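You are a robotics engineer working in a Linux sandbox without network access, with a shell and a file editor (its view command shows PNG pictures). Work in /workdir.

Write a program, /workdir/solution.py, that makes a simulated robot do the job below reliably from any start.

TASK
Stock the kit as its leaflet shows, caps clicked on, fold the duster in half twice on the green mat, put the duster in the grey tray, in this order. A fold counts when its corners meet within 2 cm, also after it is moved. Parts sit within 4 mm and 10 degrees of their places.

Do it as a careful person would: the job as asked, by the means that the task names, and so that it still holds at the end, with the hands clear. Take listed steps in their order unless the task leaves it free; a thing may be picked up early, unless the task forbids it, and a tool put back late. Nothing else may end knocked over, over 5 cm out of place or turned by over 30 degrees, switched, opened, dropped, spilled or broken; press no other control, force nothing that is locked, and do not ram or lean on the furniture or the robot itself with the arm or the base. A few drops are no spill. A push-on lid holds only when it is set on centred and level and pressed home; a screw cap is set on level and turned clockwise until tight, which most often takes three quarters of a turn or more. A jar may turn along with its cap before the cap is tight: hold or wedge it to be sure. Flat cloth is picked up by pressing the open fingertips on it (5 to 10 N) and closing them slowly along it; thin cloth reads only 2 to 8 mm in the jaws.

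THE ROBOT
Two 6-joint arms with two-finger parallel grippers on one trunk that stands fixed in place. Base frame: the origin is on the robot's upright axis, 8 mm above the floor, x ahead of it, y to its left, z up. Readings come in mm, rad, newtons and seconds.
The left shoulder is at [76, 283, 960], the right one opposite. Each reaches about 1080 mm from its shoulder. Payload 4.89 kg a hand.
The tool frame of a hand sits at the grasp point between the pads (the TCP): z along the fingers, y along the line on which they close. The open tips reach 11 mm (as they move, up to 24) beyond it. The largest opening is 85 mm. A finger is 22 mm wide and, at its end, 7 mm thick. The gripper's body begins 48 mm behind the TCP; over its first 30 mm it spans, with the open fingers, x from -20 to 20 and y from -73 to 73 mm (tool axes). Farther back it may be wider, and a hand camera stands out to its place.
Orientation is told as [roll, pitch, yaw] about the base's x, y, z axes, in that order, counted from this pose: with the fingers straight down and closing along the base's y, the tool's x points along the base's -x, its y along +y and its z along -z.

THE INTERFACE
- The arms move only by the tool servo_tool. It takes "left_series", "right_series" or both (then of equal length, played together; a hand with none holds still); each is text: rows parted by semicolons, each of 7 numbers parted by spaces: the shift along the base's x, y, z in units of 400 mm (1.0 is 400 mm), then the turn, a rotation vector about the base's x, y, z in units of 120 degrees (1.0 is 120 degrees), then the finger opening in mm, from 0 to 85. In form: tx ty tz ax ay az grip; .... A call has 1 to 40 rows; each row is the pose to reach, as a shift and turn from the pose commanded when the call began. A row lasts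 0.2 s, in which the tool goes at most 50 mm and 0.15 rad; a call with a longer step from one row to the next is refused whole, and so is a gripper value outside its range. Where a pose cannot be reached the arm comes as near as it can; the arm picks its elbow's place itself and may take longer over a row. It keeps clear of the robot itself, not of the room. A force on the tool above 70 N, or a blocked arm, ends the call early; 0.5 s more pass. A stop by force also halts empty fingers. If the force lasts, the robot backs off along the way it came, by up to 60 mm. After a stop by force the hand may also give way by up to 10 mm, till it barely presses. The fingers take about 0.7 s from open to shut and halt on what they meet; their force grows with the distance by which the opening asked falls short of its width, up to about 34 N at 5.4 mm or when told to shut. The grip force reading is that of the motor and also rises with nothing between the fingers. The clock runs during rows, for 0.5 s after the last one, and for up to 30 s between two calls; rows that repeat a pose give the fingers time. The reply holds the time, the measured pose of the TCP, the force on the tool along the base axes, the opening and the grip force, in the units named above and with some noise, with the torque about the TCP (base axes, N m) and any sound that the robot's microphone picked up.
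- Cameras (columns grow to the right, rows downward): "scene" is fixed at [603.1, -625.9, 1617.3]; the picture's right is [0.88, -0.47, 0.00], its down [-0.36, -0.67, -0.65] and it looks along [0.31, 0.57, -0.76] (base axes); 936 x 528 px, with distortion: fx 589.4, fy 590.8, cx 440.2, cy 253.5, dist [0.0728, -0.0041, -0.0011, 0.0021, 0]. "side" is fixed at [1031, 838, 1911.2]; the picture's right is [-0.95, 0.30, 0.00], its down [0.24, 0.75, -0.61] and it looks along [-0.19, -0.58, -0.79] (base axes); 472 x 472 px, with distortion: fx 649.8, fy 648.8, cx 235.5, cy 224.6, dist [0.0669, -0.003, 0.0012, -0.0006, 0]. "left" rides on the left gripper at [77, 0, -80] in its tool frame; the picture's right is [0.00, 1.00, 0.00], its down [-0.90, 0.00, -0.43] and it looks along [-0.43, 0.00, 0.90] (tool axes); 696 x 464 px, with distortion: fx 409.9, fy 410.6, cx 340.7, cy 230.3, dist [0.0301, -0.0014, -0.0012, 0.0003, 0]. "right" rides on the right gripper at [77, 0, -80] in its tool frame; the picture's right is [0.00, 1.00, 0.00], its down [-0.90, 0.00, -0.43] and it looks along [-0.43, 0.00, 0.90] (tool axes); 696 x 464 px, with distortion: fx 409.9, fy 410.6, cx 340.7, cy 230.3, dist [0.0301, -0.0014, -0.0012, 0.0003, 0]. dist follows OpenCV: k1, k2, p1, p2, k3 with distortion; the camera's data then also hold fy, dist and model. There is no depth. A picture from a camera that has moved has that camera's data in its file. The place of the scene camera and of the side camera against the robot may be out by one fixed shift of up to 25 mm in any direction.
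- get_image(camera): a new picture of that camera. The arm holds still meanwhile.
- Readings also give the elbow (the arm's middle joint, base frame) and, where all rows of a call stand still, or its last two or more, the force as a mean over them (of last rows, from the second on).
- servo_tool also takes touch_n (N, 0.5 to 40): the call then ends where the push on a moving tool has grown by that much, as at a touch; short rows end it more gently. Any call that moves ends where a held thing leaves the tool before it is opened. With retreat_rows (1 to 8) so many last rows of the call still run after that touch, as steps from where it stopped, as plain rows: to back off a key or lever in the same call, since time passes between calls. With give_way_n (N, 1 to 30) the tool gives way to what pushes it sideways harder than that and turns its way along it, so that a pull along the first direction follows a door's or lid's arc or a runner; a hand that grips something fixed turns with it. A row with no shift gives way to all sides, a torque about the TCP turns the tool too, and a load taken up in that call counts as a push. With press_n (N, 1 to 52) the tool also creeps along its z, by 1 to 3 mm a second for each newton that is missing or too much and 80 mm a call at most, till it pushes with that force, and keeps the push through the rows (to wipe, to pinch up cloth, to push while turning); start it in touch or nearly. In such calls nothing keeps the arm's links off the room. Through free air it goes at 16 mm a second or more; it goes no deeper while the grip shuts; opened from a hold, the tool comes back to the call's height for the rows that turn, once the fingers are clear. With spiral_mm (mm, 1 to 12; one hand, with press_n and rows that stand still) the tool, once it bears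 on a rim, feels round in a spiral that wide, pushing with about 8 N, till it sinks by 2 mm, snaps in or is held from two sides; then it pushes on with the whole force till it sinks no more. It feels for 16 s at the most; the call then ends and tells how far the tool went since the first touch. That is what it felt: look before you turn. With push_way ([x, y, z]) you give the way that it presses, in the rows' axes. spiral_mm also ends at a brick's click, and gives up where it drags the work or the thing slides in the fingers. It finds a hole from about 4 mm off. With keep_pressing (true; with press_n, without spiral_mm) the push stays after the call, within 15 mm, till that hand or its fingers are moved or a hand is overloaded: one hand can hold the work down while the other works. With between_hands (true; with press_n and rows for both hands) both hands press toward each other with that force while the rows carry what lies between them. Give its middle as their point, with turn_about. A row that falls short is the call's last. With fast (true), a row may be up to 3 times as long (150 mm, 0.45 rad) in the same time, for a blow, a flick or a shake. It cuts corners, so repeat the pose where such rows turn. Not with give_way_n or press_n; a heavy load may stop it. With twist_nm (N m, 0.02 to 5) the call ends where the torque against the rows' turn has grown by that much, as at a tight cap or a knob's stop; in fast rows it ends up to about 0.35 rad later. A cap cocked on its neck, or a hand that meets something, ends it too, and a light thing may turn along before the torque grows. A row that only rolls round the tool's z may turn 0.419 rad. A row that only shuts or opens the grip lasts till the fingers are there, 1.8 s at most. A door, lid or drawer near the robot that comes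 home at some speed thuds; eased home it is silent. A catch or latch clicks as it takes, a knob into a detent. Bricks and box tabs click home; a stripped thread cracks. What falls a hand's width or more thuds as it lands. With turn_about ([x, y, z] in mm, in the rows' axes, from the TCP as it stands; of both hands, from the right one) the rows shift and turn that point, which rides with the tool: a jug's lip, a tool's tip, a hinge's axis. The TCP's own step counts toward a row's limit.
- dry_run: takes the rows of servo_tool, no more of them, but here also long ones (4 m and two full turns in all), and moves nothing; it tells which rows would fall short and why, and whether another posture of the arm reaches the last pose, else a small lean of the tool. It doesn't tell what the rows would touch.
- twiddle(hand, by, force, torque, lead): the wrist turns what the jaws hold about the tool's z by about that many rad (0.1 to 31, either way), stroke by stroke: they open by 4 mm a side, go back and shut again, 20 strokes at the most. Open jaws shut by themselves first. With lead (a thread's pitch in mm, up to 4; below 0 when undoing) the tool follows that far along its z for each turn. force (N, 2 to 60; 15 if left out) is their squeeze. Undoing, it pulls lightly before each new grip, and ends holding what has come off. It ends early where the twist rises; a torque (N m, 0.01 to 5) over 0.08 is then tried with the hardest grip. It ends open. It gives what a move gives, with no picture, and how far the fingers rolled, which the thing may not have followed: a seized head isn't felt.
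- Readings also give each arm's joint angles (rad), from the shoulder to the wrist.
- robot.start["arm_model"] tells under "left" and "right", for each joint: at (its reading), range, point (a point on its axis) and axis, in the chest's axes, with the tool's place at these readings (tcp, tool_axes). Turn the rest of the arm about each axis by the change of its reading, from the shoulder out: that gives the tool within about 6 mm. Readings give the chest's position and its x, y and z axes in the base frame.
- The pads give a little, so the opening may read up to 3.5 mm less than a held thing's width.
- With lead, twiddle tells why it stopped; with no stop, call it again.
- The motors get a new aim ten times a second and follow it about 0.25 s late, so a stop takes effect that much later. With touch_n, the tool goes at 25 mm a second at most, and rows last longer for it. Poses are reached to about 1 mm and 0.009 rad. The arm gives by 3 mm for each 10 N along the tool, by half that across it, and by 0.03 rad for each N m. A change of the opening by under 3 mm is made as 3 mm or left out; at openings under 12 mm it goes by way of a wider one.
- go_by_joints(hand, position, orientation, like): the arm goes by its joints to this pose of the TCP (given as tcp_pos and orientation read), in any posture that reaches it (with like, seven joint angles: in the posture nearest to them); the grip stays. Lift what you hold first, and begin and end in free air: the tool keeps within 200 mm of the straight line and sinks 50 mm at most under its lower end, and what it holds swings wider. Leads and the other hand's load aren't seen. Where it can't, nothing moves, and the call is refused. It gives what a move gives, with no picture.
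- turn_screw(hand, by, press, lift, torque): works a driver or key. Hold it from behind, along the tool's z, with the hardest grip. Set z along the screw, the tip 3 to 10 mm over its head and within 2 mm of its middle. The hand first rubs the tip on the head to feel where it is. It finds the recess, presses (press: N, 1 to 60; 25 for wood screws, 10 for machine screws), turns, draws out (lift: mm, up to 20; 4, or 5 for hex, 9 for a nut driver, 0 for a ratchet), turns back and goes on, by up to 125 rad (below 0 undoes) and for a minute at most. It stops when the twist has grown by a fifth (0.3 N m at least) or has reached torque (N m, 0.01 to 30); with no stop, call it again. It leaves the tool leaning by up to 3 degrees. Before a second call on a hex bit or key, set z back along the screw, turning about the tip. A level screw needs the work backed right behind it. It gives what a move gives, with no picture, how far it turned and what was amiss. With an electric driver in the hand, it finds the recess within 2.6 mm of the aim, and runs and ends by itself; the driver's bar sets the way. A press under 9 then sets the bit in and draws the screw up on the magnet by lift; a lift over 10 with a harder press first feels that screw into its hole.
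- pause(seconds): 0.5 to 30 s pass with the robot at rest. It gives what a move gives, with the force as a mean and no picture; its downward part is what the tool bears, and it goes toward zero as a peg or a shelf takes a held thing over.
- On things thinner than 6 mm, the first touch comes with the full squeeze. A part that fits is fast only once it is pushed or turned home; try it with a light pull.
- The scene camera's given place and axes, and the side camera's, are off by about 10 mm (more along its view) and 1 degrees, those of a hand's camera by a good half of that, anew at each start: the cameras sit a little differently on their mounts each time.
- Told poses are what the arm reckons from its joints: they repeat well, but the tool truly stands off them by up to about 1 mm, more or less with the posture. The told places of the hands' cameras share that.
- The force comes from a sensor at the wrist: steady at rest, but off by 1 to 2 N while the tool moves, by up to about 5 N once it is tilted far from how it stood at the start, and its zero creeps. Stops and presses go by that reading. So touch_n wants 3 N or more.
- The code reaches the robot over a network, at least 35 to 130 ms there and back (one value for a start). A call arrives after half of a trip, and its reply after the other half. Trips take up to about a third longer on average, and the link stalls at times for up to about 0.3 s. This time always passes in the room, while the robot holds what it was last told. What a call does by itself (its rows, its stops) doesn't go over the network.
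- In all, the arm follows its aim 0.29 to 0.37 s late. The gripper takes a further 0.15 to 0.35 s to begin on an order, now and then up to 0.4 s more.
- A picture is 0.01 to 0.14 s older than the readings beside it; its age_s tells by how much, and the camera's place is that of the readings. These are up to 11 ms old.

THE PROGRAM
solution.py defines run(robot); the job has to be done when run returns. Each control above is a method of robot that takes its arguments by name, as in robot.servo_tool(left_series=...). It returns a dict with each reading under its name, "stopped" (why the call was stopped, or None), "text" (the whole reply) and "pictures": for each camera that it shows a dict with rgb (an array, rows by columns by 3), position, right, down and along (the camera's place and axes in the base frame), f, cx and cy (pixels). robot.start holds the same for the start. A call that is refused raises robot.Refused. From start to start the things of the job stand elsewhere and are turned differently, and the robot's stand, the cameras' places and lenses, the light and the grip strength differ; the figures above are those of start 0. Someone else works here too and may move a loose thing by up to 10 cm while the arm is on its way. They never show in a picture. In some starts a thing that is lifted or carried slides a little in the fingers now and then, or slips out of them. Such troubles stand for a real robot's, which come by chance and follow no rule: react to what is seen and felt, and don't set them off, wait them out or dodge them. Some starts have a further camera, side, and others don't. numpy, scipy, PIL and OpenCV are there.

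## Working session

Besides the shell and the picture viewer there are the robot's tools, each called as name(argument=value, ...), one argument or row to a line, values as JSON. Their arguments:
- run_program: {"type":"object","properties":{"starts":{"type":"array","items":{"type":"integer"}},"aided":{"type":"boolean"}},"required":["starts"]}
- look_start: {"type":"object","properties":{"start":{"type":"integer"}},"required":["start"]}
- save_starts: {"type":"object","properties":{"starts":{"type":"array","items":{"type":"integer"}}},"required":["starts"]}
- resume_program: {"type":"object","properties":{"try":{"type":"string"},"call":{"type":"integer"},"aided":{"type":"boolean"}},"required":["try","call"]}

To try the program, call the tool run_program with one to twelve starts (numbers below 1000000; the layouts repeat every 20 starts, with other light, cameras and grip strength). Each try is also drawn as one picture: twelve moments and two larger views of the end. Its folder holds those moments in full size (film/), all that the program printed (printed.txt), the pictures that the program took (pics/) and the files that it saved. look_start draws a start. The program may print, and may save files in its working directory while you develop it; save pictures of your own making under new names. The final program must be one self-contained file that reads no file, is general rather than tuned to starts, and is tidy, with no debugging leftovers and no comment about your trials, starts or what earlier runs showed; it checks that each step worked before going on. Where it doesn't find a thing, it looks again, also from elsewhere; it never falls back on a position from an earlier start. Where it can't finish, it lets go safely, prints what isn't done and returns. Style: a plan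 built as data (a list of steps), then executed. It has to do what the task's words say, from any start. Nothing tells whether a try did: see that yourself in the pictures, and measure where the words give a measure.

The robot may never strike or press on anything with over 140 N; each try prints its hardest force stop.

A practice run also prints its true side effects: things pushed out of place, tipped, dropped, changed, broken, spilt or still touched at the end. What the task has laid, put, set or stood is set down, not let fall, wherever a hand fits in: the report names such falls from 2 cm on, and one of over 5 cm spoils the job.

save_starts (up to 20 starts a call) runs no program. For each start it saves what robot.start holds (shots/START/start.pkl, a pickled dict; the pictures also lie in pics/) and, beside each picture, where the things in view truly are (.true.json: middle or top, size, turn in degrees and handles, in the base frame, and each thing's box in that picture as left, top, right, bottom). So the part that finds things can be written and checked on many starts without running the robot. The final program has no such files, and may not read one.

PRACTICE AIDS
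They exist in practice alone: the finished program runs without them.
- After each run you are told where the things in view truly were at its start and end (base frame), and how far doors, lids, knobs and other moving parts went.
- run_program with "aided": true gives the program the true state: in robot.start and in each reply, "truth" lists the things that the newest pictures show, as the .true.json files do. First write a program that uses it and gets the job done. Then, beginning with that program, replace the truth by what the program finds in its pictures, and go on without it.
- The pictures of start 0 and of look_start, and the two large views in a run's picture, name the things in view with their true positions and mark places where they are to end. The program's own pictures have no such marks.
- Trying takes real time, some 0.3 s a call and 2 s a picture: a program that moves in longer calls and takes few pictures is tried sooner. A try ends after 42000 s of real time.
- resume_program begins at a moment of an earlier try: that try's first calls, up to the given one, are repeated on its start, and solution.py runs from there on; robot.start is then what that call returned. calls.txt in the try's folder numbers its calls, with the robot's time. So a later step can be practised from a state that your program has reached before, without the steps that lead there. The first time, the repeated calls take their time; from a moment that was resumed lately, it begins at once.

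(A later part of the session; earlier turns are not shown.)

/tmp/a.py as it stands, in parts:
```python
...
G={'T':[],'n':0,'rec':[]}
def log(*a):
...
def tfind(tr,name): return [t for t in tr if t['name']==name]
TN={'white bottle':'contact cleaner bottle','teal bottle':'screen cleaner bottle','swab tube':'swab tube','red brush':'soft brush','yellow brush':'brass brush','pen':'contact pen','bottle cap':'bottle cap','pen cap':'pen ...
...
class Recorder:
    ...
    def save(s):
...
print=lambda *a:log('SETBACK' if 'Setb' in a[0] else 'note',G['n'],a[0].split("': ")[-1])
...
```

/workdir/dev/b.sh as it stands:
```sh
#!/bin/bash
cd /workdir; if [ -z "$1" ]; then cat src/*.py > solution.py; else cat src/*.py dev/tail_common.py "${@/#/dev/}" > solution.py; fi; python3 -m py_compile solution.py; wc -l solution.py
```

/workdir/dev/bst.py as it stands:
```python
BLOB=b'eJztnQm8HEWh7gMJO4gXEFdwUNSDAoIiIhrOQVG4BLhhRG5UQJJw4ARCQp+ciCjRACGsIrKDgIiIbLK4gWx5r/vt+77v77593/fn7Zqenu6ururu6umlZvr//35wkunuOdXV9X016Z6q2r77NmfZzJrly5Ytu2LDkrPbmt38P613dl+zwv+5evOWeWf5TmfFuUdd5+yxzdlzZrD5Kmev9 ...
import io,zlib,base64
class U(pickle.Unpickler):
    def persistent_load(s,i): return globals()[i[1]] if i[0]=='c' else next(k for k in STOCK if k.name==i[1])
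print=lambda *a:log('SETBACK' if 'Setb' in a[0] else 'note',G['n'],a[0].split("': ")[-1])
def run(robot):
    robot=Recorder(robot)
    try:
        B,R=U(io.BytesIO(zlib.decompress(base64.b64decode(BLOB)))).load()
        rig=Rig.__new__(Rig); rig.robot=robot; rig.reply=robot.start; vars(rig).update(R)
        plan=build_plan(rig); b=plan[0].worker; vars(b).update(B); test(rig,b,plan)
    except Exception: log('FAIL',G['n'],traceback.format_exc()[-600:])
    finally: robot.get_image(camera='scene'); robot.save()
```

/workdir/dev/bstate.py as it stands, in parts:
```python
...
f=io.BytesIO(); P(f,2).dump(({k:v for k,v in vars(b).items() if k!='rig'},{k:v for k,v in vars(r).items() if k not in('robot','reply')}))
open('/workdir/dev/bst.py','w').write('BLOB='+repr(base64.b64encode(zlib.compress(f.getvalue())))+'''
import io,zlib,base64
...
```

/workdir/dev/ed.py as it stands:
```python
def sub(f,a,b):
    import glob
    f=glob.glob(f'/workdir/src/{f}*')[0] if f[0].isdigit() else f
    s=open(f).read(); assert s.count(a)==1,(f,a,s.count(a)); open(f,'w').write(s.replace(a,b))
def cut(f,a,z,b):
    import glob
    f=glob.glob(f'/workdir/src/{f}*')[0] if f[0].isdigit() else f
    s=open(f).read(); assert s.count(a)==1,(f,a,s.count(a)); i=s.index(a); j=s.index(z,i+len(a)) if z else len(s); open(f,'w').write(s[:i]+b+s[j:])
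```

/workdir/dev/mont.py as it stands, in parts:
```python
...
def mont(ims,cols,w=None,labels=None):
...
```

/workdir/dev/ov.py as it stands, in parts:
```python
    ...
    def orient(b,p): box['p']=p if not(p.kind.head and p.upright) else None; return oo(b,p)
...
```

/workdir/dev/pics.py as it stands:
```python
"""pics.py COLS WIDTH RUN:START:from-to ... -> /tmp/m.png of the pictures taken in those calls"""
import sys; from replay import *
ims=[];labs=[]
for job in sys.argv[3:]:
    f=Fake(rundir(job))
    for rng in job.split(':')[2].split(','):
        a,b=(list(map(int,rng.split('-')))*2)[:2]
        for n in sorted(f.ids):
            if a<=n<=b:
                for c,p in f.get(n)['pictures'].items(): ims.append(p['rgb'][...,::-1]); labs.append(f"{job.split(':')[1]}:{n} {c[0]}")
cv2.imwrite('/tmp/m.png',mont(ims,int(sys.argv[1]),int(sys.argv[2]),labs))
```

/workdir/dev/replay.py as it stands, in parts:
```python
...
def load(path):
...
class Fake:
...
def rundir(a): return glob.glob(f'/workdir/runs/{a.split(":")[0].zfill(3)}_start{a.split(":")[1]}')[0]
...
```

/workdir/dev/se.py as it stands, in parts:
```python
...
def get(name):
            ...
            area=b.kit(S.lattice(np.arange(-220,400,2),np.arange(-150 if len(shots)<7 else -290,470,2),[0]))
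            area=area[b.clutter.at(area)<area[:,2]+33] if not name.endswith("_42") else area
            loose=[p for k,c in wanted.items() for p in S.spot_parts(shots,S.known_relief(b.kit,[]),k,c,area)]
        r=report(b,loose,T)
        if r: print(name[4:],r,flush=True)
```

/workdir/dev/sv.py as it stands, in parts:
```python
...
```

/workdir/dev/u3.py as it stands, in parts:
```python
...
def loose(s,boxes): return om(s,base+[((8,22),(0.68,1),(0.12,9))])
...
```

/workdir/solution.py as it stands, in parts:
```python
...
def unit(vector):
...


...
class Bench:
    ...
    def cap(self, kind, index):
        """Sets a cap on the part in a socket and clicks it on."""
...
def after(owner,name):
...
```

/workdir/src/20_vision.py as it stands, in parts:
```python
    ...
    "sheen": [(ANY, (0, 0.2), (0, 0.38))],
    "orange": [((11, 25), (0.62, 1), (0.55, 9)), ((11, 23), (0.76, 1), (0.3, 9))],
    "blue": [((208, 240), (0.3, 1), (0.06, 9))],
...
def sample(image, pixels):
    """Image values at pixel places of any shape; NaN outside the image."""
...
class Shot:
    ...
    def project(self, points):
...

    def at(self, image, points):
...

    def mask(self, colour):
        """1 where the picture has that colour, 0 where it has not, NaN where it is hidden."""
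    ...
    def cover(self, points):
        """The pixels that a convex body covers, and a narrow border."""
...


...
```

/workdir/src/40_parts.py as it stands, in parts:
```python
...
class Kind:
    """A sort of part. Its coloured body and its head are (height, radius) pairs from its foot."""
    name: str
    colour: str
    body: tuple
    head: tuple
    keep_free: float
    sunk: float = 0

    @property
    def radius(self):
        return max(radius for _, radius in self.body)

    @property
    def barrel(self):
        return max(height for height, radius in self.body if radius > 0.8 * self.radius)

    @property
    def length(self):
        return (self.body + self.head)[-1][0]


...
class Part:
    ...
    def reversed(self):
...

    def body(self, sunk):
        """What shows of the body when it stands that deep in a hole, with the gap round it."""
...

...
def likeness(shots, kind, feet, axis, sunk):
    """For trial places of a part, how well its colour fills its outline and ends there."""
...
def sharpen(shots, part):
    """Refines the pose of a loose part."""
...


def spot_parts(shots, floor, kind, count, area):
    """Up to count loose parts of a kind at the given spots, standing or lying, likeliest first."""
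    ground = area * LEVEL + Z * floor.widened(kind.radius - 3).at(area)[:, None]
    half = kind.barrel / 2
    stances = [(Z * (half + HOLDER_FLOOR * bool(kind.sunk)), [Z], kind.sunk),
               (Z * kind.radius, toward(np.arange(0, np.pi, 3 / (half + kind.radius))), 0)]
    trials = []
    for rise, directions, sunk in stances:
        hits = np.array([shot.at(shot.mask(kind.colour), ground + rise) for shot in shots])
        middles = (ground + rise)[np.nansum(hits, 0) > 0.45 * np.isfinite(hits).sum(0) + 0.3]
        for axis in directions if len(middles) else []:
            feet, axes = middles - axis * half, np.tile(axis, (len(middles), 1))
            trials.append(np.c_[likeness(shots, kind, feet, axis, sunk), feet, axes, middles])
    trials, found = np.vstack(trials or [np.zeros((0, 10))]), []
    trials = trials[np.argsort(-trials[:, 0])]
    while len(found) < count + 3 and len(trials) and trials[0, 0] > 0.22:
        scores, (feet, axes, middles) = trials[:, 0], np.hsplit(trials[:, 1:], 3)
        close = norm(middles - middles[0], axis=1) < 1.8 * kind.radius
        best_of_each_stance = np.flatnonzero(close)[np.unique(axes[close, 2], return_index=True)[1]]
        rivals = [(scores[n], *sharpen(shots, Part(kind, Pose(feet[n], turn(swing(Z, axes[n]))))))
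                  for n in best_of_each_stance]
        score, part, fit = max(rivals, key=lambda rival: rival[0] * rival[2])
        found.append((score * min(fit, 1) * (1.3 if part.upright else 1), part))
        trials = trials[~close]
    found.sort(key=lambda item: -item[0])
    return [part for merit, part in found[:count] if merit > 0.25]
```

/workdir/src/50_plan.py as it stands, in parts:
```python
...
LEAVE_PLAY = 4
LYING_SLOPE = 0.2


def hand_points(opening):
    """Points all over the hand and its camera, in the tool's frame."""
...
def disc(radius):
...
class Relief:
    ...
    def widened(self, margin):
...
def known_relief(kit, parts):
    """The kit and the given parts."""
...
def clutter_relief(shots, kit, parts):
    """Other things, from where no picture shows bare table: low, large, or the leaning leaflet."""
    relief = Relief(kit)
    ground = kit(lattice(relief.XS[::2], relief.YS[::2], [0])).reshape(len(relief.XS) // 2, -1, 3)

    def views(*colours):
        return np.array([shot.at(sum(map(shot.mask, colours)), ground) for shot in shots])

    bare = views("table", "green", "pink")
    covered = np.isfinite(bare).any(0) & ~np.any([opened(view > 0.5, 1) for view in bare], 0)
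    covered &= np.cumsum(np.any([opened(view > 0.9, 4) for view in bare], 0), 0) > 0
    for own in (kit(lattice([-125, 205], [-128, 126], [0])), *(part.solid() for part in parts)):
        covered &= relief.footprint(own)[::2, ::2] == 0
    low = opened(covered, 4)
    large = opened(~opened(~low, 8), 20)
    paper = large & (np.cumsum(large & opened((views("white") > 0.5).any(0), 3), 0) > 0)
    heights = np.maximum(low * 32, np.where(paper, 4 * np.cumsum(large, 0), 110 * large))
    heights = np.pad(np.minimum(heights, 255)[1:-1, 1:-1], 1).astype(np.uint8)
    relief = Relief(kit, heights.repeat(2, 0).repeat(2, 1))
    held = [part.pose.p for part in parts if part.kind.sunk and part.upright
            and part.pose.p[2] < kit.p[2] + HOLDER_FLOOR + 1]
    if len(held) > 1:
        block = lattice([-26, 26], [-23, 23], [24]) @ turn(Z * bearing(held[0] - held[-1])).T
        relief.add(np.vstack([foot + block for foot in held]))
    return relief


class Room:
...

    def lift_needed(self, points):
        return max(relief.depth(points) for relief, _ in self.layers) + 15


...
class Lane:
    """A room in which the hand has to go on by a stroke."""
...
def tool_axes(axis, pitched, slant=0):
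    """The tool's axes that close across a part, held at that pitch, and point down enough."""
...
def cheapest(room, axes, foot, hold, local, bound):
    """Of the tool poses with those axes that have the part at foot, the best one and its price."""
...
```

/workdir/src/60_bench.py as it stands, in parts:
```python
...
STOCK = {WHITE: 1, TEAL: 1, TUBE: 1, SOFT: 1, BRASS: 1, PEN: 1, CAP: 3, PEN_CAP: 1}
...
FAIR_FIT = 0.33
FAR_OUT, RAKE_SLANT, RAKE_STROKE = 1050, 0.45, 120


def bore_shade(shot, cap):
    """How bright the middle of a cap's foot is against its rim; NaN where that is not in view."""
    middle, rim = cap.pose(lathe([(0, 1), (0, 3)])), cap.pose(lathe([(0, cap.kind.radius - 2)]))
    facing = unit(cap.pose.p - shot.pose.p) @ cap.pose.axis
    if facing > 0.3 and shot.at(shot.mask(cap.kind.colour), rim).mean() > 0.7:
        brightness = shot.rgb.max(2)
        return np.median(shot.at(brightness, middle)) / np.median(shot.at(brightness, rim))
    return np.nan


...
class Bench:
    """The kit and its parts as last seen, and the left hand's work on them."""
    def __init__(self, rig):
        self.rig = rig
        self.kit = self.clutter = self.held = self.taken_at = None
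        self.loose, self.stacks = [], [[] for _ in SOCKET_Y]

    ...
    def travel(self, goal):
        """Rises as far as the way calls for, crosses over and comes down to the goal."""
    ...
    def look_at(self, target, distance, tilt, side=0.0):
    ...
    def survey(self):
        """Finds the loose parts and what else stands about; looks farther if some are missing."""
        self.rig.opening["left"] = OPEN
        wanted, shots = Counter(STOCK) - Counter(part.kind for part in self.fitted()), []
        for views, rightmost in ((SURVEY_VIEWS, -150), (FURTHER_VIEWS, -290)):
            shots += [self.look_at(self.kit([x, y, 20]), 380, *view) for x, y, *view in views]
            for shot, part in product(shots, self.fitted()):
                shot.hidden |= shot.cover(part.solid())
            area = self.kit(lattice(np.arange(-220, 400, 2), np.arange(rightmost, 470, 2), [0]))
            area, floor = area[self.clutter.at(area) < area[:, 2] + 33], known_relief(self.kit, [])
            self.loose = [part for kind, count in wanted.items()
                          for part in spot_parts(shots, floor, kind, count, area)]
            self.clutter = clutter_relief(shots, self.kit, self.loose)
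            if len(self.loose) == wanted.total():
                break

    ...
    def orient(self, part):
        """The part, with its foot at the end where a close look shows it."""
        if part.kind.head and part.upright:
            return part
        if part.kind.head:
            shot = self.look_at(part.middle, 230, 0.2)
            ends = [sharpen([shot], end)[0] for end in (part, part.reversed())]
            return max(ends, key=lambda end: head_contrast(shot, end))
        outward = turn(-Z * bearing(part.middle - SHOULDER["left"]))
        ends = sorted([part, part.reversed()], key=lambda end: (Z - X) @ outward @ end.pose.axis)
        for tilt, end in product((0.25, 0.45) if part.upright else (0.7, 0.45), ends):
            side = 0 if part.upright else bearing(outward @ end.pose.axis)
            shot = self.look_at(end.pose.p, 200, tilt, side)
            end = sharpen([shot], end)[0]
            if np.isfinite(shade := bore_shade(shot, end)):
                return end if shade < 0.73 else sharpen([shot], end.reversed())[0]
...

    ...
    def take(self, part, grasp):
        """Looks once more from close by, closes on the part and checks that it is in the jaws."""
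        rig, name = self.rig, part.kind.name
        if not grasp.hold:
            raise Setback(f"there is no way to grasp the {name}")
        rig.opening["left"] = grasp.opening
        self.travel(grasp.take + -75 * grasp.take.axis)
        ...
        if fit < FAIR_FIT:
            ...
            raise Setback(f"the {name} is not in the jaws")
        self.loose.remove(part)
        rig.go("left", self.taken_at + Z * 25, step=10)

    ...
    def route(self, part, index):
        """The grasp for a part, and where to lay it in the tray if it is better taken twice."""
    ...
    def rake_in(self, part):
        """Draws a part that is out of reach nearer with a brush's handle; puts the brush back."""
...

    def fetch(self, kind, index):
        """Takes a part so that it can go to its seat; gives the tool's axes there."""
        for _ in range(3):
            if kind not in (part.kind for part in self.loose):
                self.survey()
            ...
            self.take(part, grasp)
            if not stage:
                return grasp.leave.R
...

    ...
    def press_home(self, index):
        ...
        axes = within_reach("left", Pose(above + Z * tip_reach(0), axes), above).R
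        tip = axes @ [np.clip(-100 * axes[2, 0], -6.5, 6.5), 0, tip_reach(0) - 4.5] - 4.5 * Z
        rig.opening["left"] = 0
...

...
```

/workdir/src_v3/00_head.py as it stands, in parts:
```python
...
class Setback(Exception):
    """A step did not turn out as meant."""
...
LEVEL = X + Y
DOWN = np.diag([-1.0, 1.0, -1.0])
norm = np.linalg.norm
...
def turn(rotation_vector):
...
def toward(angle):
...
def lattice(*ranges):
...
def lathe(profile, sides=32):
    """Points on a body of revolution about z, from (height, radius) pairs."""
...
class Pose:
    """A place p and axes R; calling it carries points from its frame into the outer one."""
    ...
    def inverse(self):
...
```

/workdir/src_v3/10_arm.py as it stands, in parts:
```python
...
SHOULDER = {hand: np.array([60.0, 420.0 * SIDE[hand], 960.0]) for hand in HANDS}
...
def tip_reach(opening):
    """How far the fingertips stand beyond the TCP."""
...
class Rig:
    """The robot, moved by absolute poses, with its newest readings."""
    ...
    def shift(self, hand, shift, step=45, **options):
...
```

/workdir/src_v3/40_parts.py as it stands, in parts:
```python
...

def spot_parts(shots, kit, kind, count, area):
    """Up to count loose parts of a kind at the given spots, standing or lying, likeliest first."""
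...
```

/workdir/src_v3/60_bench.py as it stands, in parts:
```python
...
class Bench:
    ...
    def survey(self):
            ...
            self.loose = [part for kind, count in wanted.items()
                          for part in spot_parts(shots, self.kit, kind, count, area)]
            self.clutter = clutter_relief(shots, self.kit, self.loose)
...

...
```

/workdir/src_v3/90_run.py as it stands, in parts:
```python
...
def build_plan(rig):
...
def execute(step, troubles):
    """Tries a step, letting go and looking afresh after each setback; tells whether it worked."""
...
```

```bash
cd /workdir/dev; export OMP_NUM_THREADS=1 OPENBLAS_NUM_THREADS=1; python3 - <<'EOF'
from ed import *
sub('20','((11, 23), (0.76, 1), (0.3, 9))','((8, 22), (0.68, 1), (0.12, 9))')
sub('50','''    def lift_needed(self, points):
''','''    def crowding(self, points):
        return sum(np.mean(relief.at(points) > points[:, 2] + 3) for relief, _ in self.layers)

    def lift_needed(self, points):
''')
sub('60','''    def fetch(self, kind, index):
''','''    def draw_out(self, part):
        """Presses the shut fingertips on a part that lies badly and draws it toward more room."""
        rig, room, solid = self.rig, self.room(part), part.solid()
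        stroke = min(DRAW_STROKES, key=lambda stroke: norm(part.middle + stroke - self.kit.p) / 300
                     + room.crowding(solid + stroke / 2) + room.crowding(solid + stroke))
        top, ways = part.middle * LEVEL + Z * (solid[:, 2].max() + TIP_ROUND), []
        for pitch in np.arange(-0.75, 0.8, 0.1):
            corner = Pose(np.array([TIP_FLAT * np.sign(pitch), 0, tip_reach(0) - TIP_ROUND]), DOWN)
            ways.append(cheapest(Lane(room, stroke), tool_axes(Z, turn(Y * (np.pi - pitch))), top,
                                 corner, hand_points(0), np.inf))
        _, pose = min(ways, key=lambda way: way[0])
        if not pose:
            raise Setback(f"there is no way to get at the {part.kind.name}")
        rig.opening["left"] = 0
        self.travel(pose + 25 * Z)
        if rig.shift("left", -30 * Z, step=3, touch_n=4):
            rig.shift("left", stroke, step=5, touch_n=10)
        rig.shift("left", 30 * Z)
        self.survey()

    def fetch(self, kind, index):
''')
sub('60','''FAR_OUT, RAKE''','''DRAW_STROKES = 35 * toward(np.arange(16) * np.pi / 8)
TIP_FLAT, TIP_ROUND = 6.5, 4.5
FAR_OUT, RAKE''')
EOF
sed -i 's/^    S.after(S.Bench,.survey.)(done)/    S.after(S.Bench,"survey")(done)\n    if os.environ.get("FIRST"): S.Bench.orient=lambda *a:(_ for _ in ()).throw(End(0))/' sv.py
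(ls ../runs | grep -E "^(088|075|071)" | sed 's/_start/:/' | FIRST=1 xargs -P2 -n6 python3 sv.py 2>&1 | grep -v Warn); python3 - <<'EOF'
from se import *
for p in (-.3,.3):
    A=S.tool_axes(S.Z,S.turn(S.Y*(np.pi-p)))[0]; print(p,A[2])
EOF
```

```text
-0.3 [-0.29552021  0.         -0.95533649]
0.3 [ 0.29552021  0.         -0.95533649]
```

```bash
cd /workdir/dev; export OMP_NUM_THREADS=1 OPENBLAS_NUM_THREADS=1; sed -i 's/if not name.endswith("_42") else area/if int(name.split("_")[-1])>50 else area/' se.py; ls /tmp/sv | grep -v : | sed 's/.pkl//' | xargs -P2 -n12 python3 se.py | sort
```

```text
2001_42 MISS screen cleaner bottle@[-168,218,41]
2001_42 teal bottle@[35,-132,43] e394 t90/0; MISS screen cleaner bottle@[-168,218,41]
2002_115 swab tube@[220,271,11] e8 t89/90
2002_449 bottle cap@[94,28,12] e3 t0/90
2002_474 bottle cap@[94,28,12] e3 t0/90
2003_102 white bottle@[320,246,40] e290 t0/90; MISS contact cleaner bottle@[205,-20,16]
2003_218 white bottle@[320,246,40] e290 t0/90; MISS contact cleaner bottle@[205,-20,16]
2003_353 yellow brush@[128,21,97] e13 t0/0
2003_378 yellow brush@[128,21,97] e13 t0/0
2003_403 yellow brush@[128,21,97] e13 t0/0
2003_77 white bottle@[320,246,40] e290 t0/90; MISS contact cleaner bottle@[205,-20,16]
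2005_256 red brush@[57,121,35] e6 t78/108
2005_281 red brush@[57,122,36] e6 t78/108
2005_306 red brush@[56,122,35] e6 t78/108
2005_42 bottle cap@[-153,88,11] e1 t88/0
2008_238 bottle cap@[45,-8,15] e3 t90/180
2010_205 bottle cap@[37,157,11] e23 t88/88; MISS bottle cap@[31,161,33]
2010_239 bottle cap@[37,156,11] e23 t88/88; MISS bottle cap@[31,161,33]
2010_307 bottle cap@[37,156,11] e23 t87/88; MISS bottle cap@[31,161,33]
2010_377 red brush@[52,136,35] e9 t84/101
2010_395 red brush@[52,133,35] e11 t84/101
2010_420 red brush@[52,133,35] e11 t84/101
2010_451 red brush@[53,134,35] e11 t84/101
2010_475 red brush@[52,136,35] e9 t84/101
5006_42 white bottle@[-91,226,40] e4 t0/0
```

```bash
cd /workdir/dev; export OMP_NUM_THREADS=1 OPENBLAS_NUM_THREADS=1; sed -i 's/print(name\[4:\],r/print(name,r/' se.py; OLD=1 python3 se.py $(ls /tmp/sv | grep -v : | grep -v 093 | sed 's/.pkl//'); python3 se.py 075_2005_42 093_2005_42; rm -f /tmp/m.png; cat > u5.py <<'EOF'
from se import *
np.set_printoptions(precision=2,suppress=True)
old=S.sharpen
def sh(shots,p):
    r=old(shots,p); print('  ',b.kit.inverse(r[0].middle).round(),'up' if p.upright else 'ly',round(float(S.likeness(shots,p.kind,p.pose.p[None],p.pose.axis,p.kind.sunk*p.upright)[0]),2),round(r[1],2),end=';'); return r
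S.sharpen=sh
ims=[]
for name,k,at in (('093_2001_42',S.TEAL,[-168,218,41]),('075_2005_42',S.CAP,[-153,88,11]),('093_2008_238',S.CAP,[45,-8,15])):
    b,shots,T=get(name); print('\n',name)
    area=b.kit(S.lattice(np.arange(-220,400,2),np.arange(-150 if len(shots)<7 else -290,470,2),[0]))
    S.spot_parts(shots,S.known_relief(b.kit,[]),k,1,area)
    for s in shots[:6]:
        im=(np.clip(s.rgb,0,1)**.7*255).astype(np.uint8)[...,::-1].copy(); m=(np.nan_to_num(s.mask(k.colour))>.5).astype(np.uint8)
        im[cv2.morphologyEx(m,cv2.MORPH_GRADIENT,np.ones((2,2)))>0]=(255,255,0); im[s.hidden]//=2; w=200 if k.head else 80
        ims.append(cv2.getRectSubPix(im,(w,w),tuple(map(float,s.project(b.kit(at))))))
cv2.imwrite('/tmp/m.png',mont(ims,6,200))
b,shots,T=get('093_2003_77'); print(b.clutter.at(b.kit([[320,246,0],[320,230,0],[320,210,0]]))-b.kit.p[2])
EOF
python3 u5.py
```

```text
088_5000_48 MISS bottle cap@[-149,85,10]
088_5006_42 white bottle@[-91,226,40] e4 t0/0
075_2005_42 bottle cap@[-153,88,11] e1 t88/0

 093_2001_42
   [ -56. -133.   43.] ly 0.47 0.56;   [ -37. -137.   57.] up 0.08 0.17;   [ -29. -126.   43.] ly 0.4 0.24;   [ -37. -137.   57.] up 0.08 0.14;   [ -94. -132.   43.] ly 0.39 0.39;   [-103. -137.   57.] up 0.09 0.18;   [  25. -132.   43.] ly 0.36 0.86;   [   6. -137.   57.] up 0.02 0.2;
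 075_2005_42
   [146. 310.  10.] ly 0.72 1.73;   [146. 310.   9.] up 0.84 2.03;   [-11. 227.  10.] ly 0.66 1.5;   [-10. 227.   9.] up 0.81 1.68;   [-153.   88.   11.] ly 0.56 1.09;   [-154.   87.    9.] up 0.66 0.93;
 093_2008_238
   [220. 285.  10.] ly 0.68 1.79;   [221. 285.   9.] up 0.77 1.99;   [45. -8. 15.] ly 0.54 1.36;   [ 47. -10.  13.] up 0.56 1.23;[ 0.  0. 32.]
```

View /tmp/m.png

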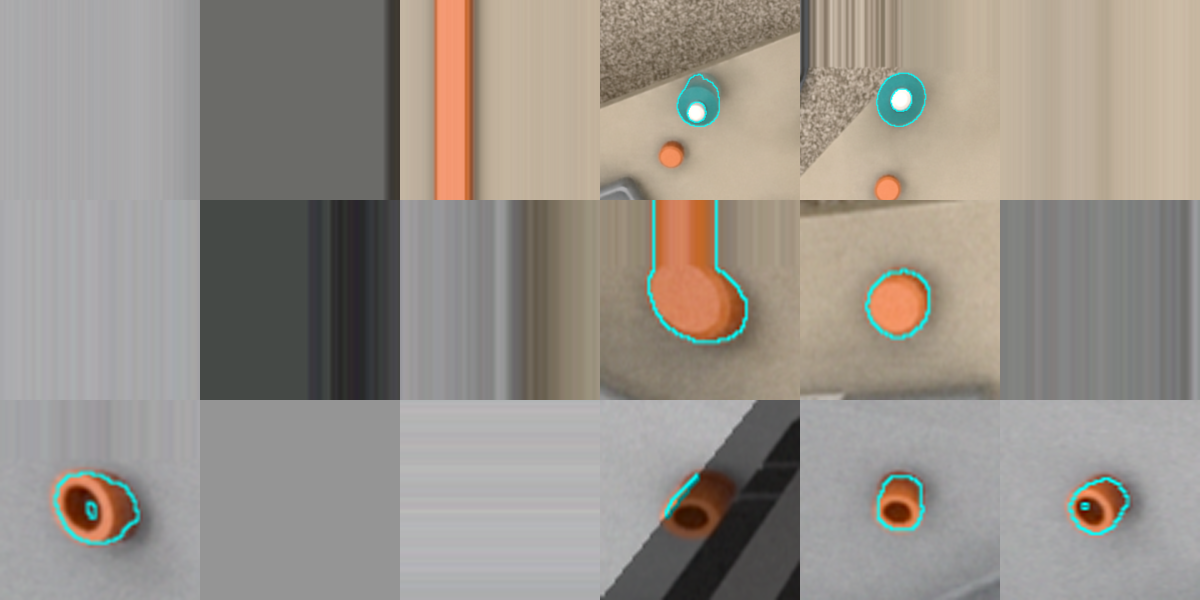

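```bash
cd /workdir/dev; export OMP_NUM_THREADS=1 OPENBLAS_NUM_THREADS=1; python3 - <<'EOF'
from ed import *
sub('40','''def spot_parts(shots, floor, kind, count, area):''','''def spot_parts(shots, kit, kind, count, area):''')
sub('40','''    ground = area * LEVEL + Z * floor.widened(kind.radius - 3).at(area)[:, None]
    half = kind.barrel / 2
''','''    floor = known_relief(kit, []).widened(min(kind.radius - 3, 6))
    ground, half = area * LEVEL + Z * floor.at(area)[:, None], kind.barrel / 2
    ring = lathe([(0, 0.7 * kind.radius)], 4)[:, None, :2]
''')
sub('40','''        hits = np.array([shot.at(shot.mask(kind.colour), ground + rise) for shot in shots])
''','''        hits = np.array([sample(shot.mask(kind.colour), shot.project(ground + rise) + ring).mean(0)
                         for shot in shots])
''')
sub('60','''            area, floor = area[self.clutter.at(area) < area[:, 2] + 33], known_relief(self.kit, [])
''','''            area = area[self.clutter.widened(15).at(area) < area[:, 2] + LOW_CLUTTER + 1]
''')
sub('60','spot_parts(shots, floor, kind','spot_parts(shots, self.kit, kind')
sub('50','low * 32,','low * LOW_CLUTTER,')
sub('50','LYING_SLOPE = 0.2\n','LYING_SLOPE = 0.2\nLOW_CLUTTER = 32\n')
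cut('60','''        """The part, with its foot at the end where''','''            ends = [sharpen([shot], end)[0] for end in (part, part.reversed())]''','''        """The part as close looks show it: standing or lying, and its foot at the right end."""
        if part.kind.head and part.upright:
            return part
        shot = self.look_at(part.middle, 230, 0.15)
        near = part.middle + lattice(np.arange(-9, 10, 1.5), np.arange(-9, 10, 1.5), [0])
        part = [*spot_parts([shot], self.kit, part.kind, 1, near), part][0]
        if part.kind.head:
''')
EOF
sed -i 's/area=area\[b.clutter.at(area)<area\[:,2\]+33\]/area=area[get(name.rsplit("_",1)[0]+"_42")[0].clutter.widened(15).at(area)<area[:,2]+33]/; s/S.spot_parts(shots,S.known_relief(b.kit,\[\]),/S.spot_parts(shots,b.kit,/' se.py; time (ls /tmp/sv | grep -v : | sed 's/.pkl//' | xargs -P2 -n12 python3 se.py | sort)
```

```text
075_2005_42 bottle cap@[-153,88,11] e1 t88/0
088_5006_42 white bottle@[-91,226,40] e4 t0/0
093_2002_115 swab tube@[220,271,11] e8 t89/90
093_2002_449 bottle cap@[94,28,12] e3 t0/90
093_2002_474 bottle cap@[94,28,12] e3 t0/90
093_2003_353 yellow brush@[128,21,97] e13 t0/0
093_2003_378 yellow brush@[128,21,97] e13 t0/0
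093_2003_403 yellow brush@[128,21,97] e13 t0/0
093_2005_256 red brush@[57,121,35] e6 t78/108
093_2005_281 red brush@[57,122,36] e6 t78/108
093_2005_306 red brush@[56,122,35] e6 t78/108
093_2008_238 bottle cap@[45,-8,15] e3 t90/180
093_2010_205 bottle cap@[37,157,11] e23 t88/88; MISS bottle cap@[31,161,33]
093_2010_239 bottle cap@[37,156,11] e23 t88/88; MISS bottle cap@[31,161,33]
093_2010_307 bottle cap@[37,156,11] e23 t87/88; MISS bottle cap@[31,161,33]
093_2010_377 red brush@[52,136,35] e9 t84/101
093_2010_395 red brush@[52,133,35] e11 t84/101
093_2010_420 red brush@[52,133,35] e11 t84/101
093_2010_451 red brush@[53,134,35] e11 t84/101
093_2010_475 red brush@[52,136,35] e9 t84/101
real	6m9.354s
user	11m29.600s
sys	0m6.972s
```

```bash
cd /workdir/dev; export OMP_NUM_THREADS=1 OPENBLAS_NUM_THREADS=1; python3 - <<'EOF'
from ed import *
cut('60','''        for _ in range(3):
            if kind not in (part.kind for part in self.loose):''','''            if not stage:''','''        for _ in range(8):
            if kind not in (part.kind for part in self.loose):
                self.survey()
            number = next((n for n, part in enumerate(self.loose) if part.kind is kind), None)
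            if number is None:
                raise Setback(f"no {kind.name} is to be seen")
            part = self.loose[number]
            if self.untaken and norm(part.middle - self.untaken.middle) < 12 and not part.tall:
                self.draw_out(part)
                continue
            self.untaken = part
            part = self.loose[number] = self.orient(part)
            grasp, stage = self.route(part, index)
            if not grasp.hold:
                if norm(part.middle - SHOULDER["left"]) > FAR_OUT:
                    self.rake_in(part)
                continue
            self.take(part, grasp)
''')
sub('60','''        if not grasp.hold:
            raise Setback(f"there is no way to grasp the {name}")
''','')
sub('60','''        self.loose.remove(part)
''','''        self.untaken = None
        self.loose.remove(part)
''')
sub('60','''        rig.shift("left", 30 * Z)
        self.survey()
''','''        rig.shift("left", 30 * Z)
        self.survey()
''')
sub('60','''        rig, room, solid = self.rig, self.room(part), part.solid()
''','''        rig, room, solid, self.untaken = self.rig, self.room(part), part.solid(), None
''')
sub('60','self.kit = self.clutter = self.held = self.taken_at = None','self.kit = self.clutter = self.held = self.taken_at = self.untaken = None')
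sub('60','''        if part.kind.head and part.upright:
            return part''','''        if part.tall:
            return part''')
sub('40','''    @property
    def middle(self):''','''    @property
    def tall(self):
        return self.upright and bool(self.kind.head)

    @property
    def middle(self):''')
sub('60','TIP_FLAT * np.sign(pitch)','-TIP_FLAT * np.sign(pitch)')
sub('60','[np.clip(-100 * axes[2, 0], -6.5, 6.5), 0, tip_reach(0) - 4.5] - 4.5 * Z','lowest_tip(axes) - TIP_ROUND * Z')
sub('60','''            corner = Pose(np.array([-TIP_FLAT * np.sign(pitch), 0, tip_reach(0) - TIP_ROUND]), DOWN)
            ways.append(cheapest(Lane(room, stroke), tool_axes(Z, turn(Y * (np.pi - pitch))), top,
                                 corner, hand_points(0), np.inf))
''','''            axes = tool_axes(Z, turn(Y * (np.pi - pitch)))
            corner = Pose(lowest_tip(axes[0]), DOWN)
            ways.append(cheapest(Lane(room, stroke), axes, top, corner, hand_points(0), np.inf))
''')
sub('60','''def bore_shade(''','''def lowest_tip(axes):
    """The centre of the rounded corner of the shut fingertips that is lowest with those axes."""
    return X * np.clip(-100 * axes[2, 0], -TIP_FLAT, TIP_FLAT) + Z * (tip_reach(0) - TIP_ROUND)


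def bore_shade(''')
EOF
cat > bs2.py <<'EOF'
"""bs2.py RUN_START_CALL:STEP ... -> dev/bst.py; resumes there with that plan step"""
import sys,pickle,base64
B=[]
for j in sys.argv[1:]:
    n,k=j.split(':'); key,blob=pickle.load(open(f'/tmp/bs/{n}.pkl','rb')); B.append((key,[int(x) for x in k.split(',')],base64.b64encode(blob)))
open('/workdir/dev/bst.py','w').write('BLOBS='+repr(B)+'''
import io,zlib,base64
class U(pickle.Unpickler):
    def persistent_load(s,i): return globals()[i[1]] if i[0]=='c' else next(k for k in STOCK if k.name==i[1])
print=lambda *a:log('SETBACK' if 'Setb' in a[0] else 'note',G['n'],a[0].split("': ")[-1])
def run(robot):
    robot=Recorder(robot)
    try:
        _,steps,blob=min(BLOBS,key=lambda s:norm(np.subtract(s[0],robot.start['left_tcp_pos'])))
        B,R=U(io.BytesIO(zlib.decompress(base64.b64decode(blob)))).load()
        rig=Rig.__new__(Rig); rig.robot=robot; rig.reply=robot.start; vars(rig).update(R)
        plan=build_plan(rig); b=plan[0].worker; vars(b).update(B); b.survey()
        for k in steps: log('RESULT',plan[k].aim,execute(plan[k],(Setback,robot.Refused)),G['n'])
    except Exception: log('FAIL',G['n'],traceback.format_exc()[-600:])
    finally: robot.save()
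TRIES=2
''')
EOF
cat > do.py <<'EOF'
_do=Bench.draw_out
def draw_out(b,part):
    def at():
        L=[t for r in G['rec'][-19:] if r[2]['pictures'] for t in tfind(r[2]['truth'],TN[part.kind.name])]
        t=min(L,key=lambda t:norm(t['centre']-part.middle),default=None); return t and (b.kit.inverse(t['centre']).round().astype(int).tolist(),t['tilt'],round(t['yaw']))
    a,n=at(),G['n']; _do(b,part)
    M=[r[2] for r in G['rec'][n+1:] if r[0]=='servo_tool' and 'touch_n' in r[1] or 'press_n' in r[1]]
    log('DRAW',n,part.kind.name,a,'->',at(),*[(b.kit.inverse(r['left_tcp_pos']).round().astype(int).tolist(),np.round(r['left_ft_force']).astype(int).tolist()) for r in M],np.round(M[0]['left_orientation'],1))
Bench.draw_out=draw_out
EOF
python3 bs2.py 093_2002_474:7,6 093_2001_523:9,6 093_2010_148:2 093_2012_491:10,1; ./b.sh bst.py do.py
```

```text
1859 solution.py
```

resume_program(
  try="093_start2002",
  call=474,
  aided=true,
)

```text
start 2002: the program ran to its end; ended at 934 s after 150 calls; force stops 0; side effects: none; picture: runs/094_start2002/film.png
truly, at the start (base frame, mm): contact cleaner bottle middle [813.0, 485.0, 782.0], turned -166.0 degrees; screen cleaner bottle middle [927.0, 416.0, 782.0], turned 39.0 degrees; swab tube middle [887.0, 474.0, 782.0], turned 114.0 degrees; soft brush middle [786.0, 331.0, 800.0], turned -92.0 degrees; brass brush middle [846.0, 329.0, 800.0], turned -92.0 degrees; contact pen middle [906.0, 327.0, 797.0], turned -92.0 degrees; bottle cap middle [672.0, 409.0, 751.0], turned -81.0 degrees; bottle cap middle [752.0, 422.0, 751.0], turned -167.0 degrees; bottle cap middle [617.0, 511.0, 751.0], turned 50.0 degrees; pen cap middle [598.0, 316.0, 751.0], turned -172.0 degrees; duster middle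 [728.0, -177.0, 744.0], its own corners [[548.0, -30.0, 744.0], [573.0, -356.0, 743.0], [906.0, -318.0, 743.0], [881.0, -18.0, 743.0]], 96% lying open; green mat top [728.0, -202.0, 742.0], turned -94.0 degrees; grey tray top [687.0, 162.0, 746.0], turned -94.0 degrees; small microphone middle [624.0, 582.0, 757.0], turned -97.0 degrees; small microphone middle [736.0, 574.0, 757.0], turned -92.0 degrees; brush holder middle [846.0, 329.0, 756.0], turned -92.0 degrees
truly, at the end (base frame, mm): contact cleaner bottle middle [842.0, 245.0, 790.0], turned 159.0 degrees; screen cleaner bottle middle [839.0, 200.0, 790.0], turned -39.0 degrees; swab tube middle [836.0, 157.0, 790.0], turned -43.0 degrees; soft brush middle [578.0, 107.0, 753.0], turned 178.0 degrees; brass brush middle [846.0, 328.0, 800.0], turned -92.0 degrees; contact pen middle [906.0, 326.0, 797.0], turned -92.0 degrees; bottle cap middle [842.0, 245.0, 827.0], turned -145.0 degrees; bottle cap middle [781.0, 185.0, 757.0], turned 52.0 degrees; bottle cap middle [839.0, 200.0, 827.0], turned 35.0 degrees; pen cap middle [598.0, 316.0, 751.0], turned -172.0 degrees; duster middle [728.0, -177.0, 744.0], its own corners [[548.0, -30.0, 744.0], [573.0, -356.0, 743.0], [906.0, -318.0, 743.0], [881.0, -18.0, 743.0]], 96% lying open; green mat top [728.0, -202.0, 742.0], turned -94.0 degrees; grey tray top [687.0, 162.0, 746.0], turned -94.0 degrees; cleaning kit middle [719.0, 159.0, 762.0], turned -94.0 degrees; brush holder middle [846.0, 329.0, 756.0], turned -92.0 degrees; cleaning kit leaflet middle [1074.0, 203.0, 875.0], turned -97.0 degrees
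```

resume_program(
  try="093_start2010",
  call=148,
  aided=true,
)

```text
start 2010: the program ran to its end; ended at 686 s after 223 calls; force stops 0; side effects: none; picture: runs/095_start2010/film.png
truly, at the start (base frame, mm): contact cleaner bottle middle [713.0, 219.0, 784.0], turned 66.0 degrees; screen cleaner bottle middle [917.0, 216.0, 784.0], turned -80.0 degrees; swab tube middle [872.0, 150.0, 784.0], turned -129.0 degrees; soft brush middle [765.0, 110.0, 802.0], turned -106.0 degrees; brass brush middle [823.0, 93.0, 802.0], turned -106.0 degrees; contact pen middle [880.0, 76.0, 799.0], turned -106.0 degrees; bottle cap middle [650.0, 214.0, 753.0], turned 172.0 degrees; bottle cap middle [638.0, 115.0, 753.0], turned -44.0 degrees; bottle cap middle [586.0, 118.0, 753.0], turned -67.0 degrees; pen cap middle [565.0, -3.0, 753.0], turned 73.0 degrees; duster middle [700.0, -451.0, 747.0], its own corners [[545.0, -277.0, 746.0], [518.0, -603.0, 746.0], [853.0, -617.0, 746.0], [876.0, -316.0, 746.0]], 96% lying open; green mat top [695.0, -442.0, 745.0], turned -102.0 degrees; grey tray top [708.0, -77.0, 748.0], turned -102.0 degrees; spare battery pack middle [718.0, 468.0, 787.0], turned -102.0 degrees; spare battery pack middle [769.0, 457.0, 787.0], turned -102.0 degrees; small microphone middle [708.0, 348.0, 759.0], turned -105.0 degrees
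truly, at the end (base frame, mm): contact cleaner bottle middle [874.0, -17.0, 792.0], turned 49.0 degrees; screen cleaner bottle middle [753.0, 67.0, 760.0], turned -108.0 degrees; swab tube middle [872.0, 150.0, 784.0], turned -129.0 degrees; soft brush middle [779.0, 107.0, 802.0], turned -105.0 degrees; brass brush middle [838.0, 91.0, 802.0], turned -106.0 degrees; contact pen middle [895.0, 75.0, 799.0], turned -105.0 degrees; bottle cap middle [650.0, 214.0, 753.0], turned 172.0 degrees; bottle cap middle [638.0, 115.0, 753.0], turned -44.0 degrees; bottle cap middle [586.0, 118.0, 753.0], turned -67.0 degrees; pen cap middle [565.0, -3.0, 753.0], turned 73.0 degrees; duster middle [700.0, -451.0, 747.0], its own corners [[545.0, -277.0, 746.0], [518.0, -603.0, 746.0], [853.0, -617.0, 746.0], [876.0, -316.0, 746.0]], 96% lying open; green mat top [695.0, -442.0, 745.0], turned -102.0 degrees; grey tray top [708.0, -77.0, 748.0], turned -102.0 degrees; brush holder middle [837.0, 91.0, 758.0], turned -105.0 degrees; cleaning kit middle [739.0, -84.0, 764.0], turned -102.0 degrees; small microphone middle [708.0, 348.0, 759.0], turned -105.0 degrees
```

```bash
cd /workdir/runs; grep -h "^DRAW\|^SETB\|^RESULT\|^FAIL" -A0 09[45]*/log.txt | grep -v "^--" | sed 's/, /,/g' | cut -c1-260
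```

```text
SETBACK 21 there is no way to get at the red brush
SETBACK 46 there is no way to get at the red brush
RESULT fit the red brush at socket 4 False 47
SETBACK 62 the bottle cap is not where it was
DRAW 84 bottle cap ([93,29,15],90,51) -> ([93,29,15],90,52) ([89,29,50],[1,-1,2]) ([57,14,49],[1,-1,1]) [-0.   0.1 -0.1]
DRAW 112 bottle cap ([93,29,15],90,52) -> ([93,29,15],90,52) ([89,31,49],[1,0,2]) ([57,15,49],[1,-1,1]) [ 0.   0.1 -0.1]
SETBACK 149 the bottle cap is not where it was
RESULT fit the bottle cap at socket 3 False 150
DRAW 21 teal bottle ([65,153,16],90,-108) -> ([55,151,16],90,-108) ([75,152,57],[0,0,1]) ([41,145,57],[0,0,0]) [ 0.   0.3 -1.8]
DRAW 46 teal bottle ([55,151,16],90,-108) -> ([51,150,16],90,-109) ([66,154,57],[0,0,1]) ([31,146,56],[0,0,0]) [ 0.   0.2 -1.8]
DRAW 71 teal bottle ([51,150,16],90,-109) -> ([49,150,16],90,-109) ([62,153,57],[1,0,1]) ([27,145,57],[0,0,-1]) [ 0.   0.1 -1.8]
DRAW 96 teal bottle ([49,150,16],90,-109) -> ([41,149,16],90,-109) ([59,153,57],[0,-1,1]) ([24,145,56],[0,0,0]) [ 0.   0.1 -1.8]
SETBACK 118 the teal bottle cannot be fetched
DRAW 143 teal bottle ([41,149,16],90,-109) -> ([32,146,16],90,-108) ([51,143,56],[0,0,2]) ([17,136,56],[0,0,0]) [ 0.  -0.1 -1.7]
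DRAW 168 teal bottle ([32,146,16],90,-108) -> ([22,148,16],90,-108) ([42,141,56],[0,0,2]) ([7,148,56],[0,-1,0]) [0.  0.1 1.2]
DRAW 193 teal bottle ([22,148,16],90,-108) -> ([14,150,16],90,-108) ([31,143,56],[1,0,2]) ([-3,150,56],[1,0,1]) [-0.   0.1  1.1]
SETBACK 222 the hand met something on its way to the teal bottle
RESULT fit the teal bottle at socket 2 False 223
```

```bash
cd /workdir/dev; rm -f /tmp/m.png; python3 pics.py 5 360 094:2002:48-62 095:2010:139-146,218-222; grep -A8 "RESULT fit the red" ../runs/094*/log.txt | cut -c1-150; python3 - <<'EOF'
import pickle
rec=pickle.load(open('/workdir/runs/095_start2010/rec.pkl','rb')); last=None
for n,r in enumerate(rec):
    t=[t['centre'] for t in r[2].get('truth',[]) if t['name']=='soft brush']
    if t and t!=last: print(n,r[0],[k for k in r[1] if 'series' not in k],t,r[2].get('left_tcp_pos')); last=t
EOF
```

```text
RESULT fit the red brush at socket 4 False 47
  bore 53 nan [ 0.5  2.8 -0.7] tilt 90/97 yaw 51.0/51
  bore 56 nan [-0.  -0.6 -0.8] tilt 90/80 yaw 51.0/-130
  bore 59 nan [ 0.4  1.1 -0.8] tilt 90/96 yaw 51.0/63
  bore 62 nan [-0.7 -0.  -0.7] tilt 90/83 yaw 51.0/-127
SETBACK 62 the bottle cap is not where it was
  track 66 None [1.  1.  0.7 1.  1.  1. ] [-1.21  0.01  0.35] 0.1  
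survey 84 5 red brush [ 0.1 24.4 -0.2] tilt 90/90 yaw 178.0/88
survey 106 5 red brush [ 0.1 24.5 -0.3] tilt 90/90 yaw 178.0/88; bottle cap [ 0.4 -1.6 -2.6] tilt 90/0 yaw 52.0/95
0 start [] [[765.0, 110.0, 802.0]] [775.0, 107.0, 1042.0]
222 servo_tool ['touch_n'] [[779.0, 107.0, 802.0]] [718.0, 80.6, 784.9]
```

View /tmp/m.png

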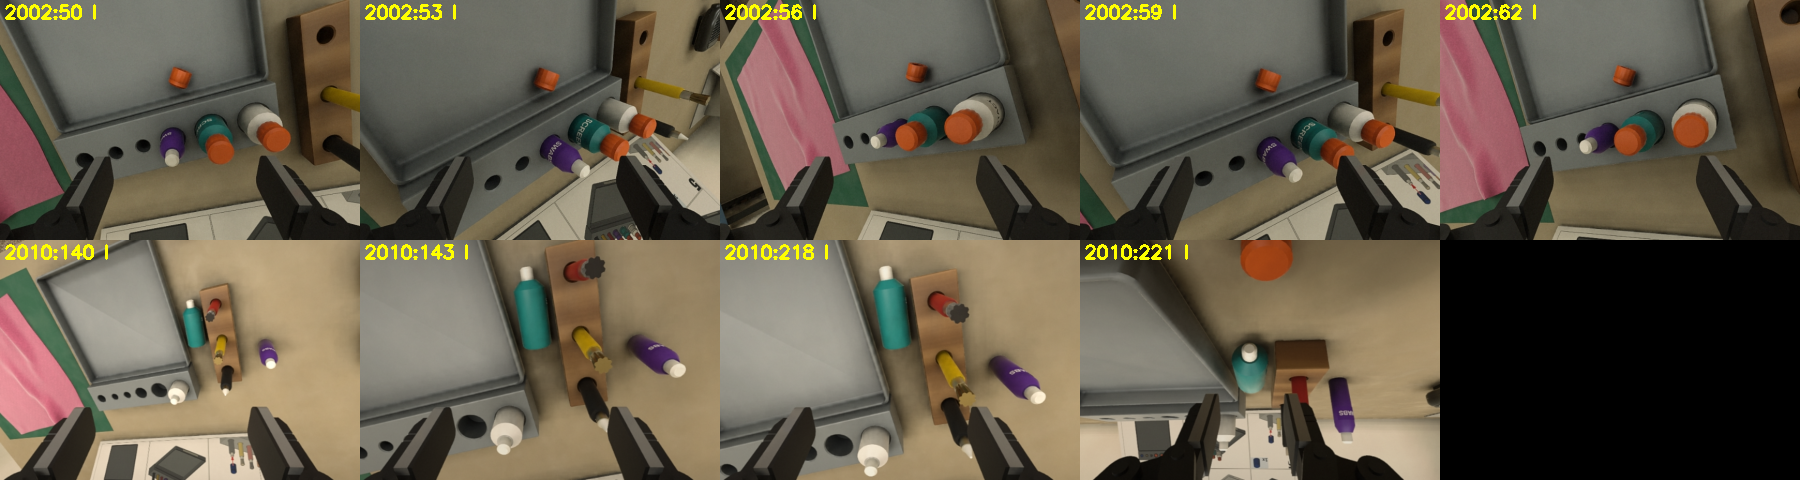

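```bash
cd /workdir/dev; export OMP_NUM_THREADS=1; cat ../runs/0{71,75,88,93}*/log.txt | grep "^ take" | sed 's/ take [0-9]* //; s/ lean.*//' | awk '{p=$NF; $NF=""; if(p>11) print p,$0}' | sort -rn | sed 's/ price//' | tr '\n' ';'; echo; python3 - <<'EOF'
from replay import *
np.set_printoptions(precision=2,suppress=True)
for job,last in (('094:2002',63),('095:2010',223)):
    d=rundir(job); S=load(d+'/solution.py'); S.G['replay']=True; S.log=lambda *a:None
    def f(r,shot,cap):
        rim=cap.pose(S.lathe([(0,cap.kind.radius-2)])); print(S.G['n'],shot.pose.p-cap.pose.p,cap.pose.axis,round(S.unit(cap.pose.p-shot.pose.p)@cap.pose.axis,2),shot.at(shot.mask(cap.kind.colour),rim).mean())
    S.after(vars(S),'bore_shade')(f)
    S.after(S.Bench,'route')(lambda r,*a:print(round(r[0].price,1),end=' '))
    try: S.run(Fake(d,last))
    except End: pass
EOF
```

```text
50.7 pen cap ;24.5 red brush ;21.0 swab tube ;18.4 swab tube ;18.2 yellow brush ;17.8 yellow brush ;16.2 pen cap ;16.2 pen cap ;16.2 bottle cap ;13.9 pen cap ;13.5 pen cap ;13.3 pen ;12.4 pen ;11.3 bottle cap ;11.2 pen cap ;
inf inf 53 [ -89.24 -108.26  157.87] [ 0.62  0.77 -0.12] 0.75 0.68461466
56 [ 34.09 115.78 215.89] [-0.64 -0.75  0.17] 0.29 0.4529351
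59 [-62.13 -72.55 186.69] [ 0.46  0.89 -0.1 ] 0.53 0.6408252
62 [ 29.1   74.21 225.03] [-0.6  -0.8   0.12] 0.21 0.46524018
inf inf inf inf inf inf inf 51.9 
```

```bash
cd /workdir/dev; export OMP_NUM_THREADS=1; rm -f /tmp/m.png; python3 - <<'EOF'
from se import *
P={'cap':[],'red':[],'wood':[],'table':[]}
def hsv(s):
    h=cv2.cvtColor(cv2.GaussianBlur(s.rgb,(0,0),.8),cv2.COLOR_RGB2HSV); h[...,0]=(h[...,0]+50)%360-50; return h
er=lambda m,r:cv2.erode(m.astype(np.uint8),S.disc(r))>0
for f in sorted(glob.glob('/tmp/ov/*.pkl')):
    name=os.path.basename(f)[:-4]; b,shots,T=get('../ov/'+name); p=b.loose[0]
    if p.kind is not S.CAP: continue
    q,fit=S.sharpen(shots,p)
    if fit>.6: P['cap'].append(hsv(shots[0])[er(shots[0].cover(q.solid()),4)][::1 if not p.upright else 5])
for f in sorted(glob.glob('/tmp/sv/0*_42.pkl')):
    b,shots,T=get(os.path.basename(f)[:-4]); tools=[p for p in b.loose if p.kind.sunk]
    for s in shots[:3]:
        H=hsv(s); oth=np.any([s.cover(p.solid()) for p in b.loose],0)|s.hidden
        r=next(p for p in tools if p.kind is S.SOFT); P['red'].append(H[er(s.cover(r.body(22)),4)&~s.hidden][::3])
        P['wood'].append(H[er(s.cover(np.vstack([p.pose(S.lathe([(-6,21),(22,21)])) for p in tools]))&~oth,3)][::20])
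ims=[]
for k in ('cap','red','wood'):
    A=np.vstack(P[k]); row=[]
    for (i,j,ri,rj) in ((0,1,(-10,40),(0.3,1)),(0,2,(-10,40),(0,1.1)),(1,2,(0.3,1),(0,1.1))):
        h=np.histogram2d(A[:,j],A[:,i],(70,100),(rj,ri))[0]; h=np.log1p(h)/np.log1p(h.max()); row.append(cv2.resize(h[::-1],(500,350),interpolation=0))
    ims.append(np.hstack(row))
im=(np.dstack([ims[2],ims[0],ims[1]])*255).astype(np.uint8); im[:,::100]=90; im[::50]=90
cv2.imwrite('/tmp/m.png',im)
pickle.dump(P,open('/tmp/P.pkl','wb'))
EOF
```

```text
(no output)
```

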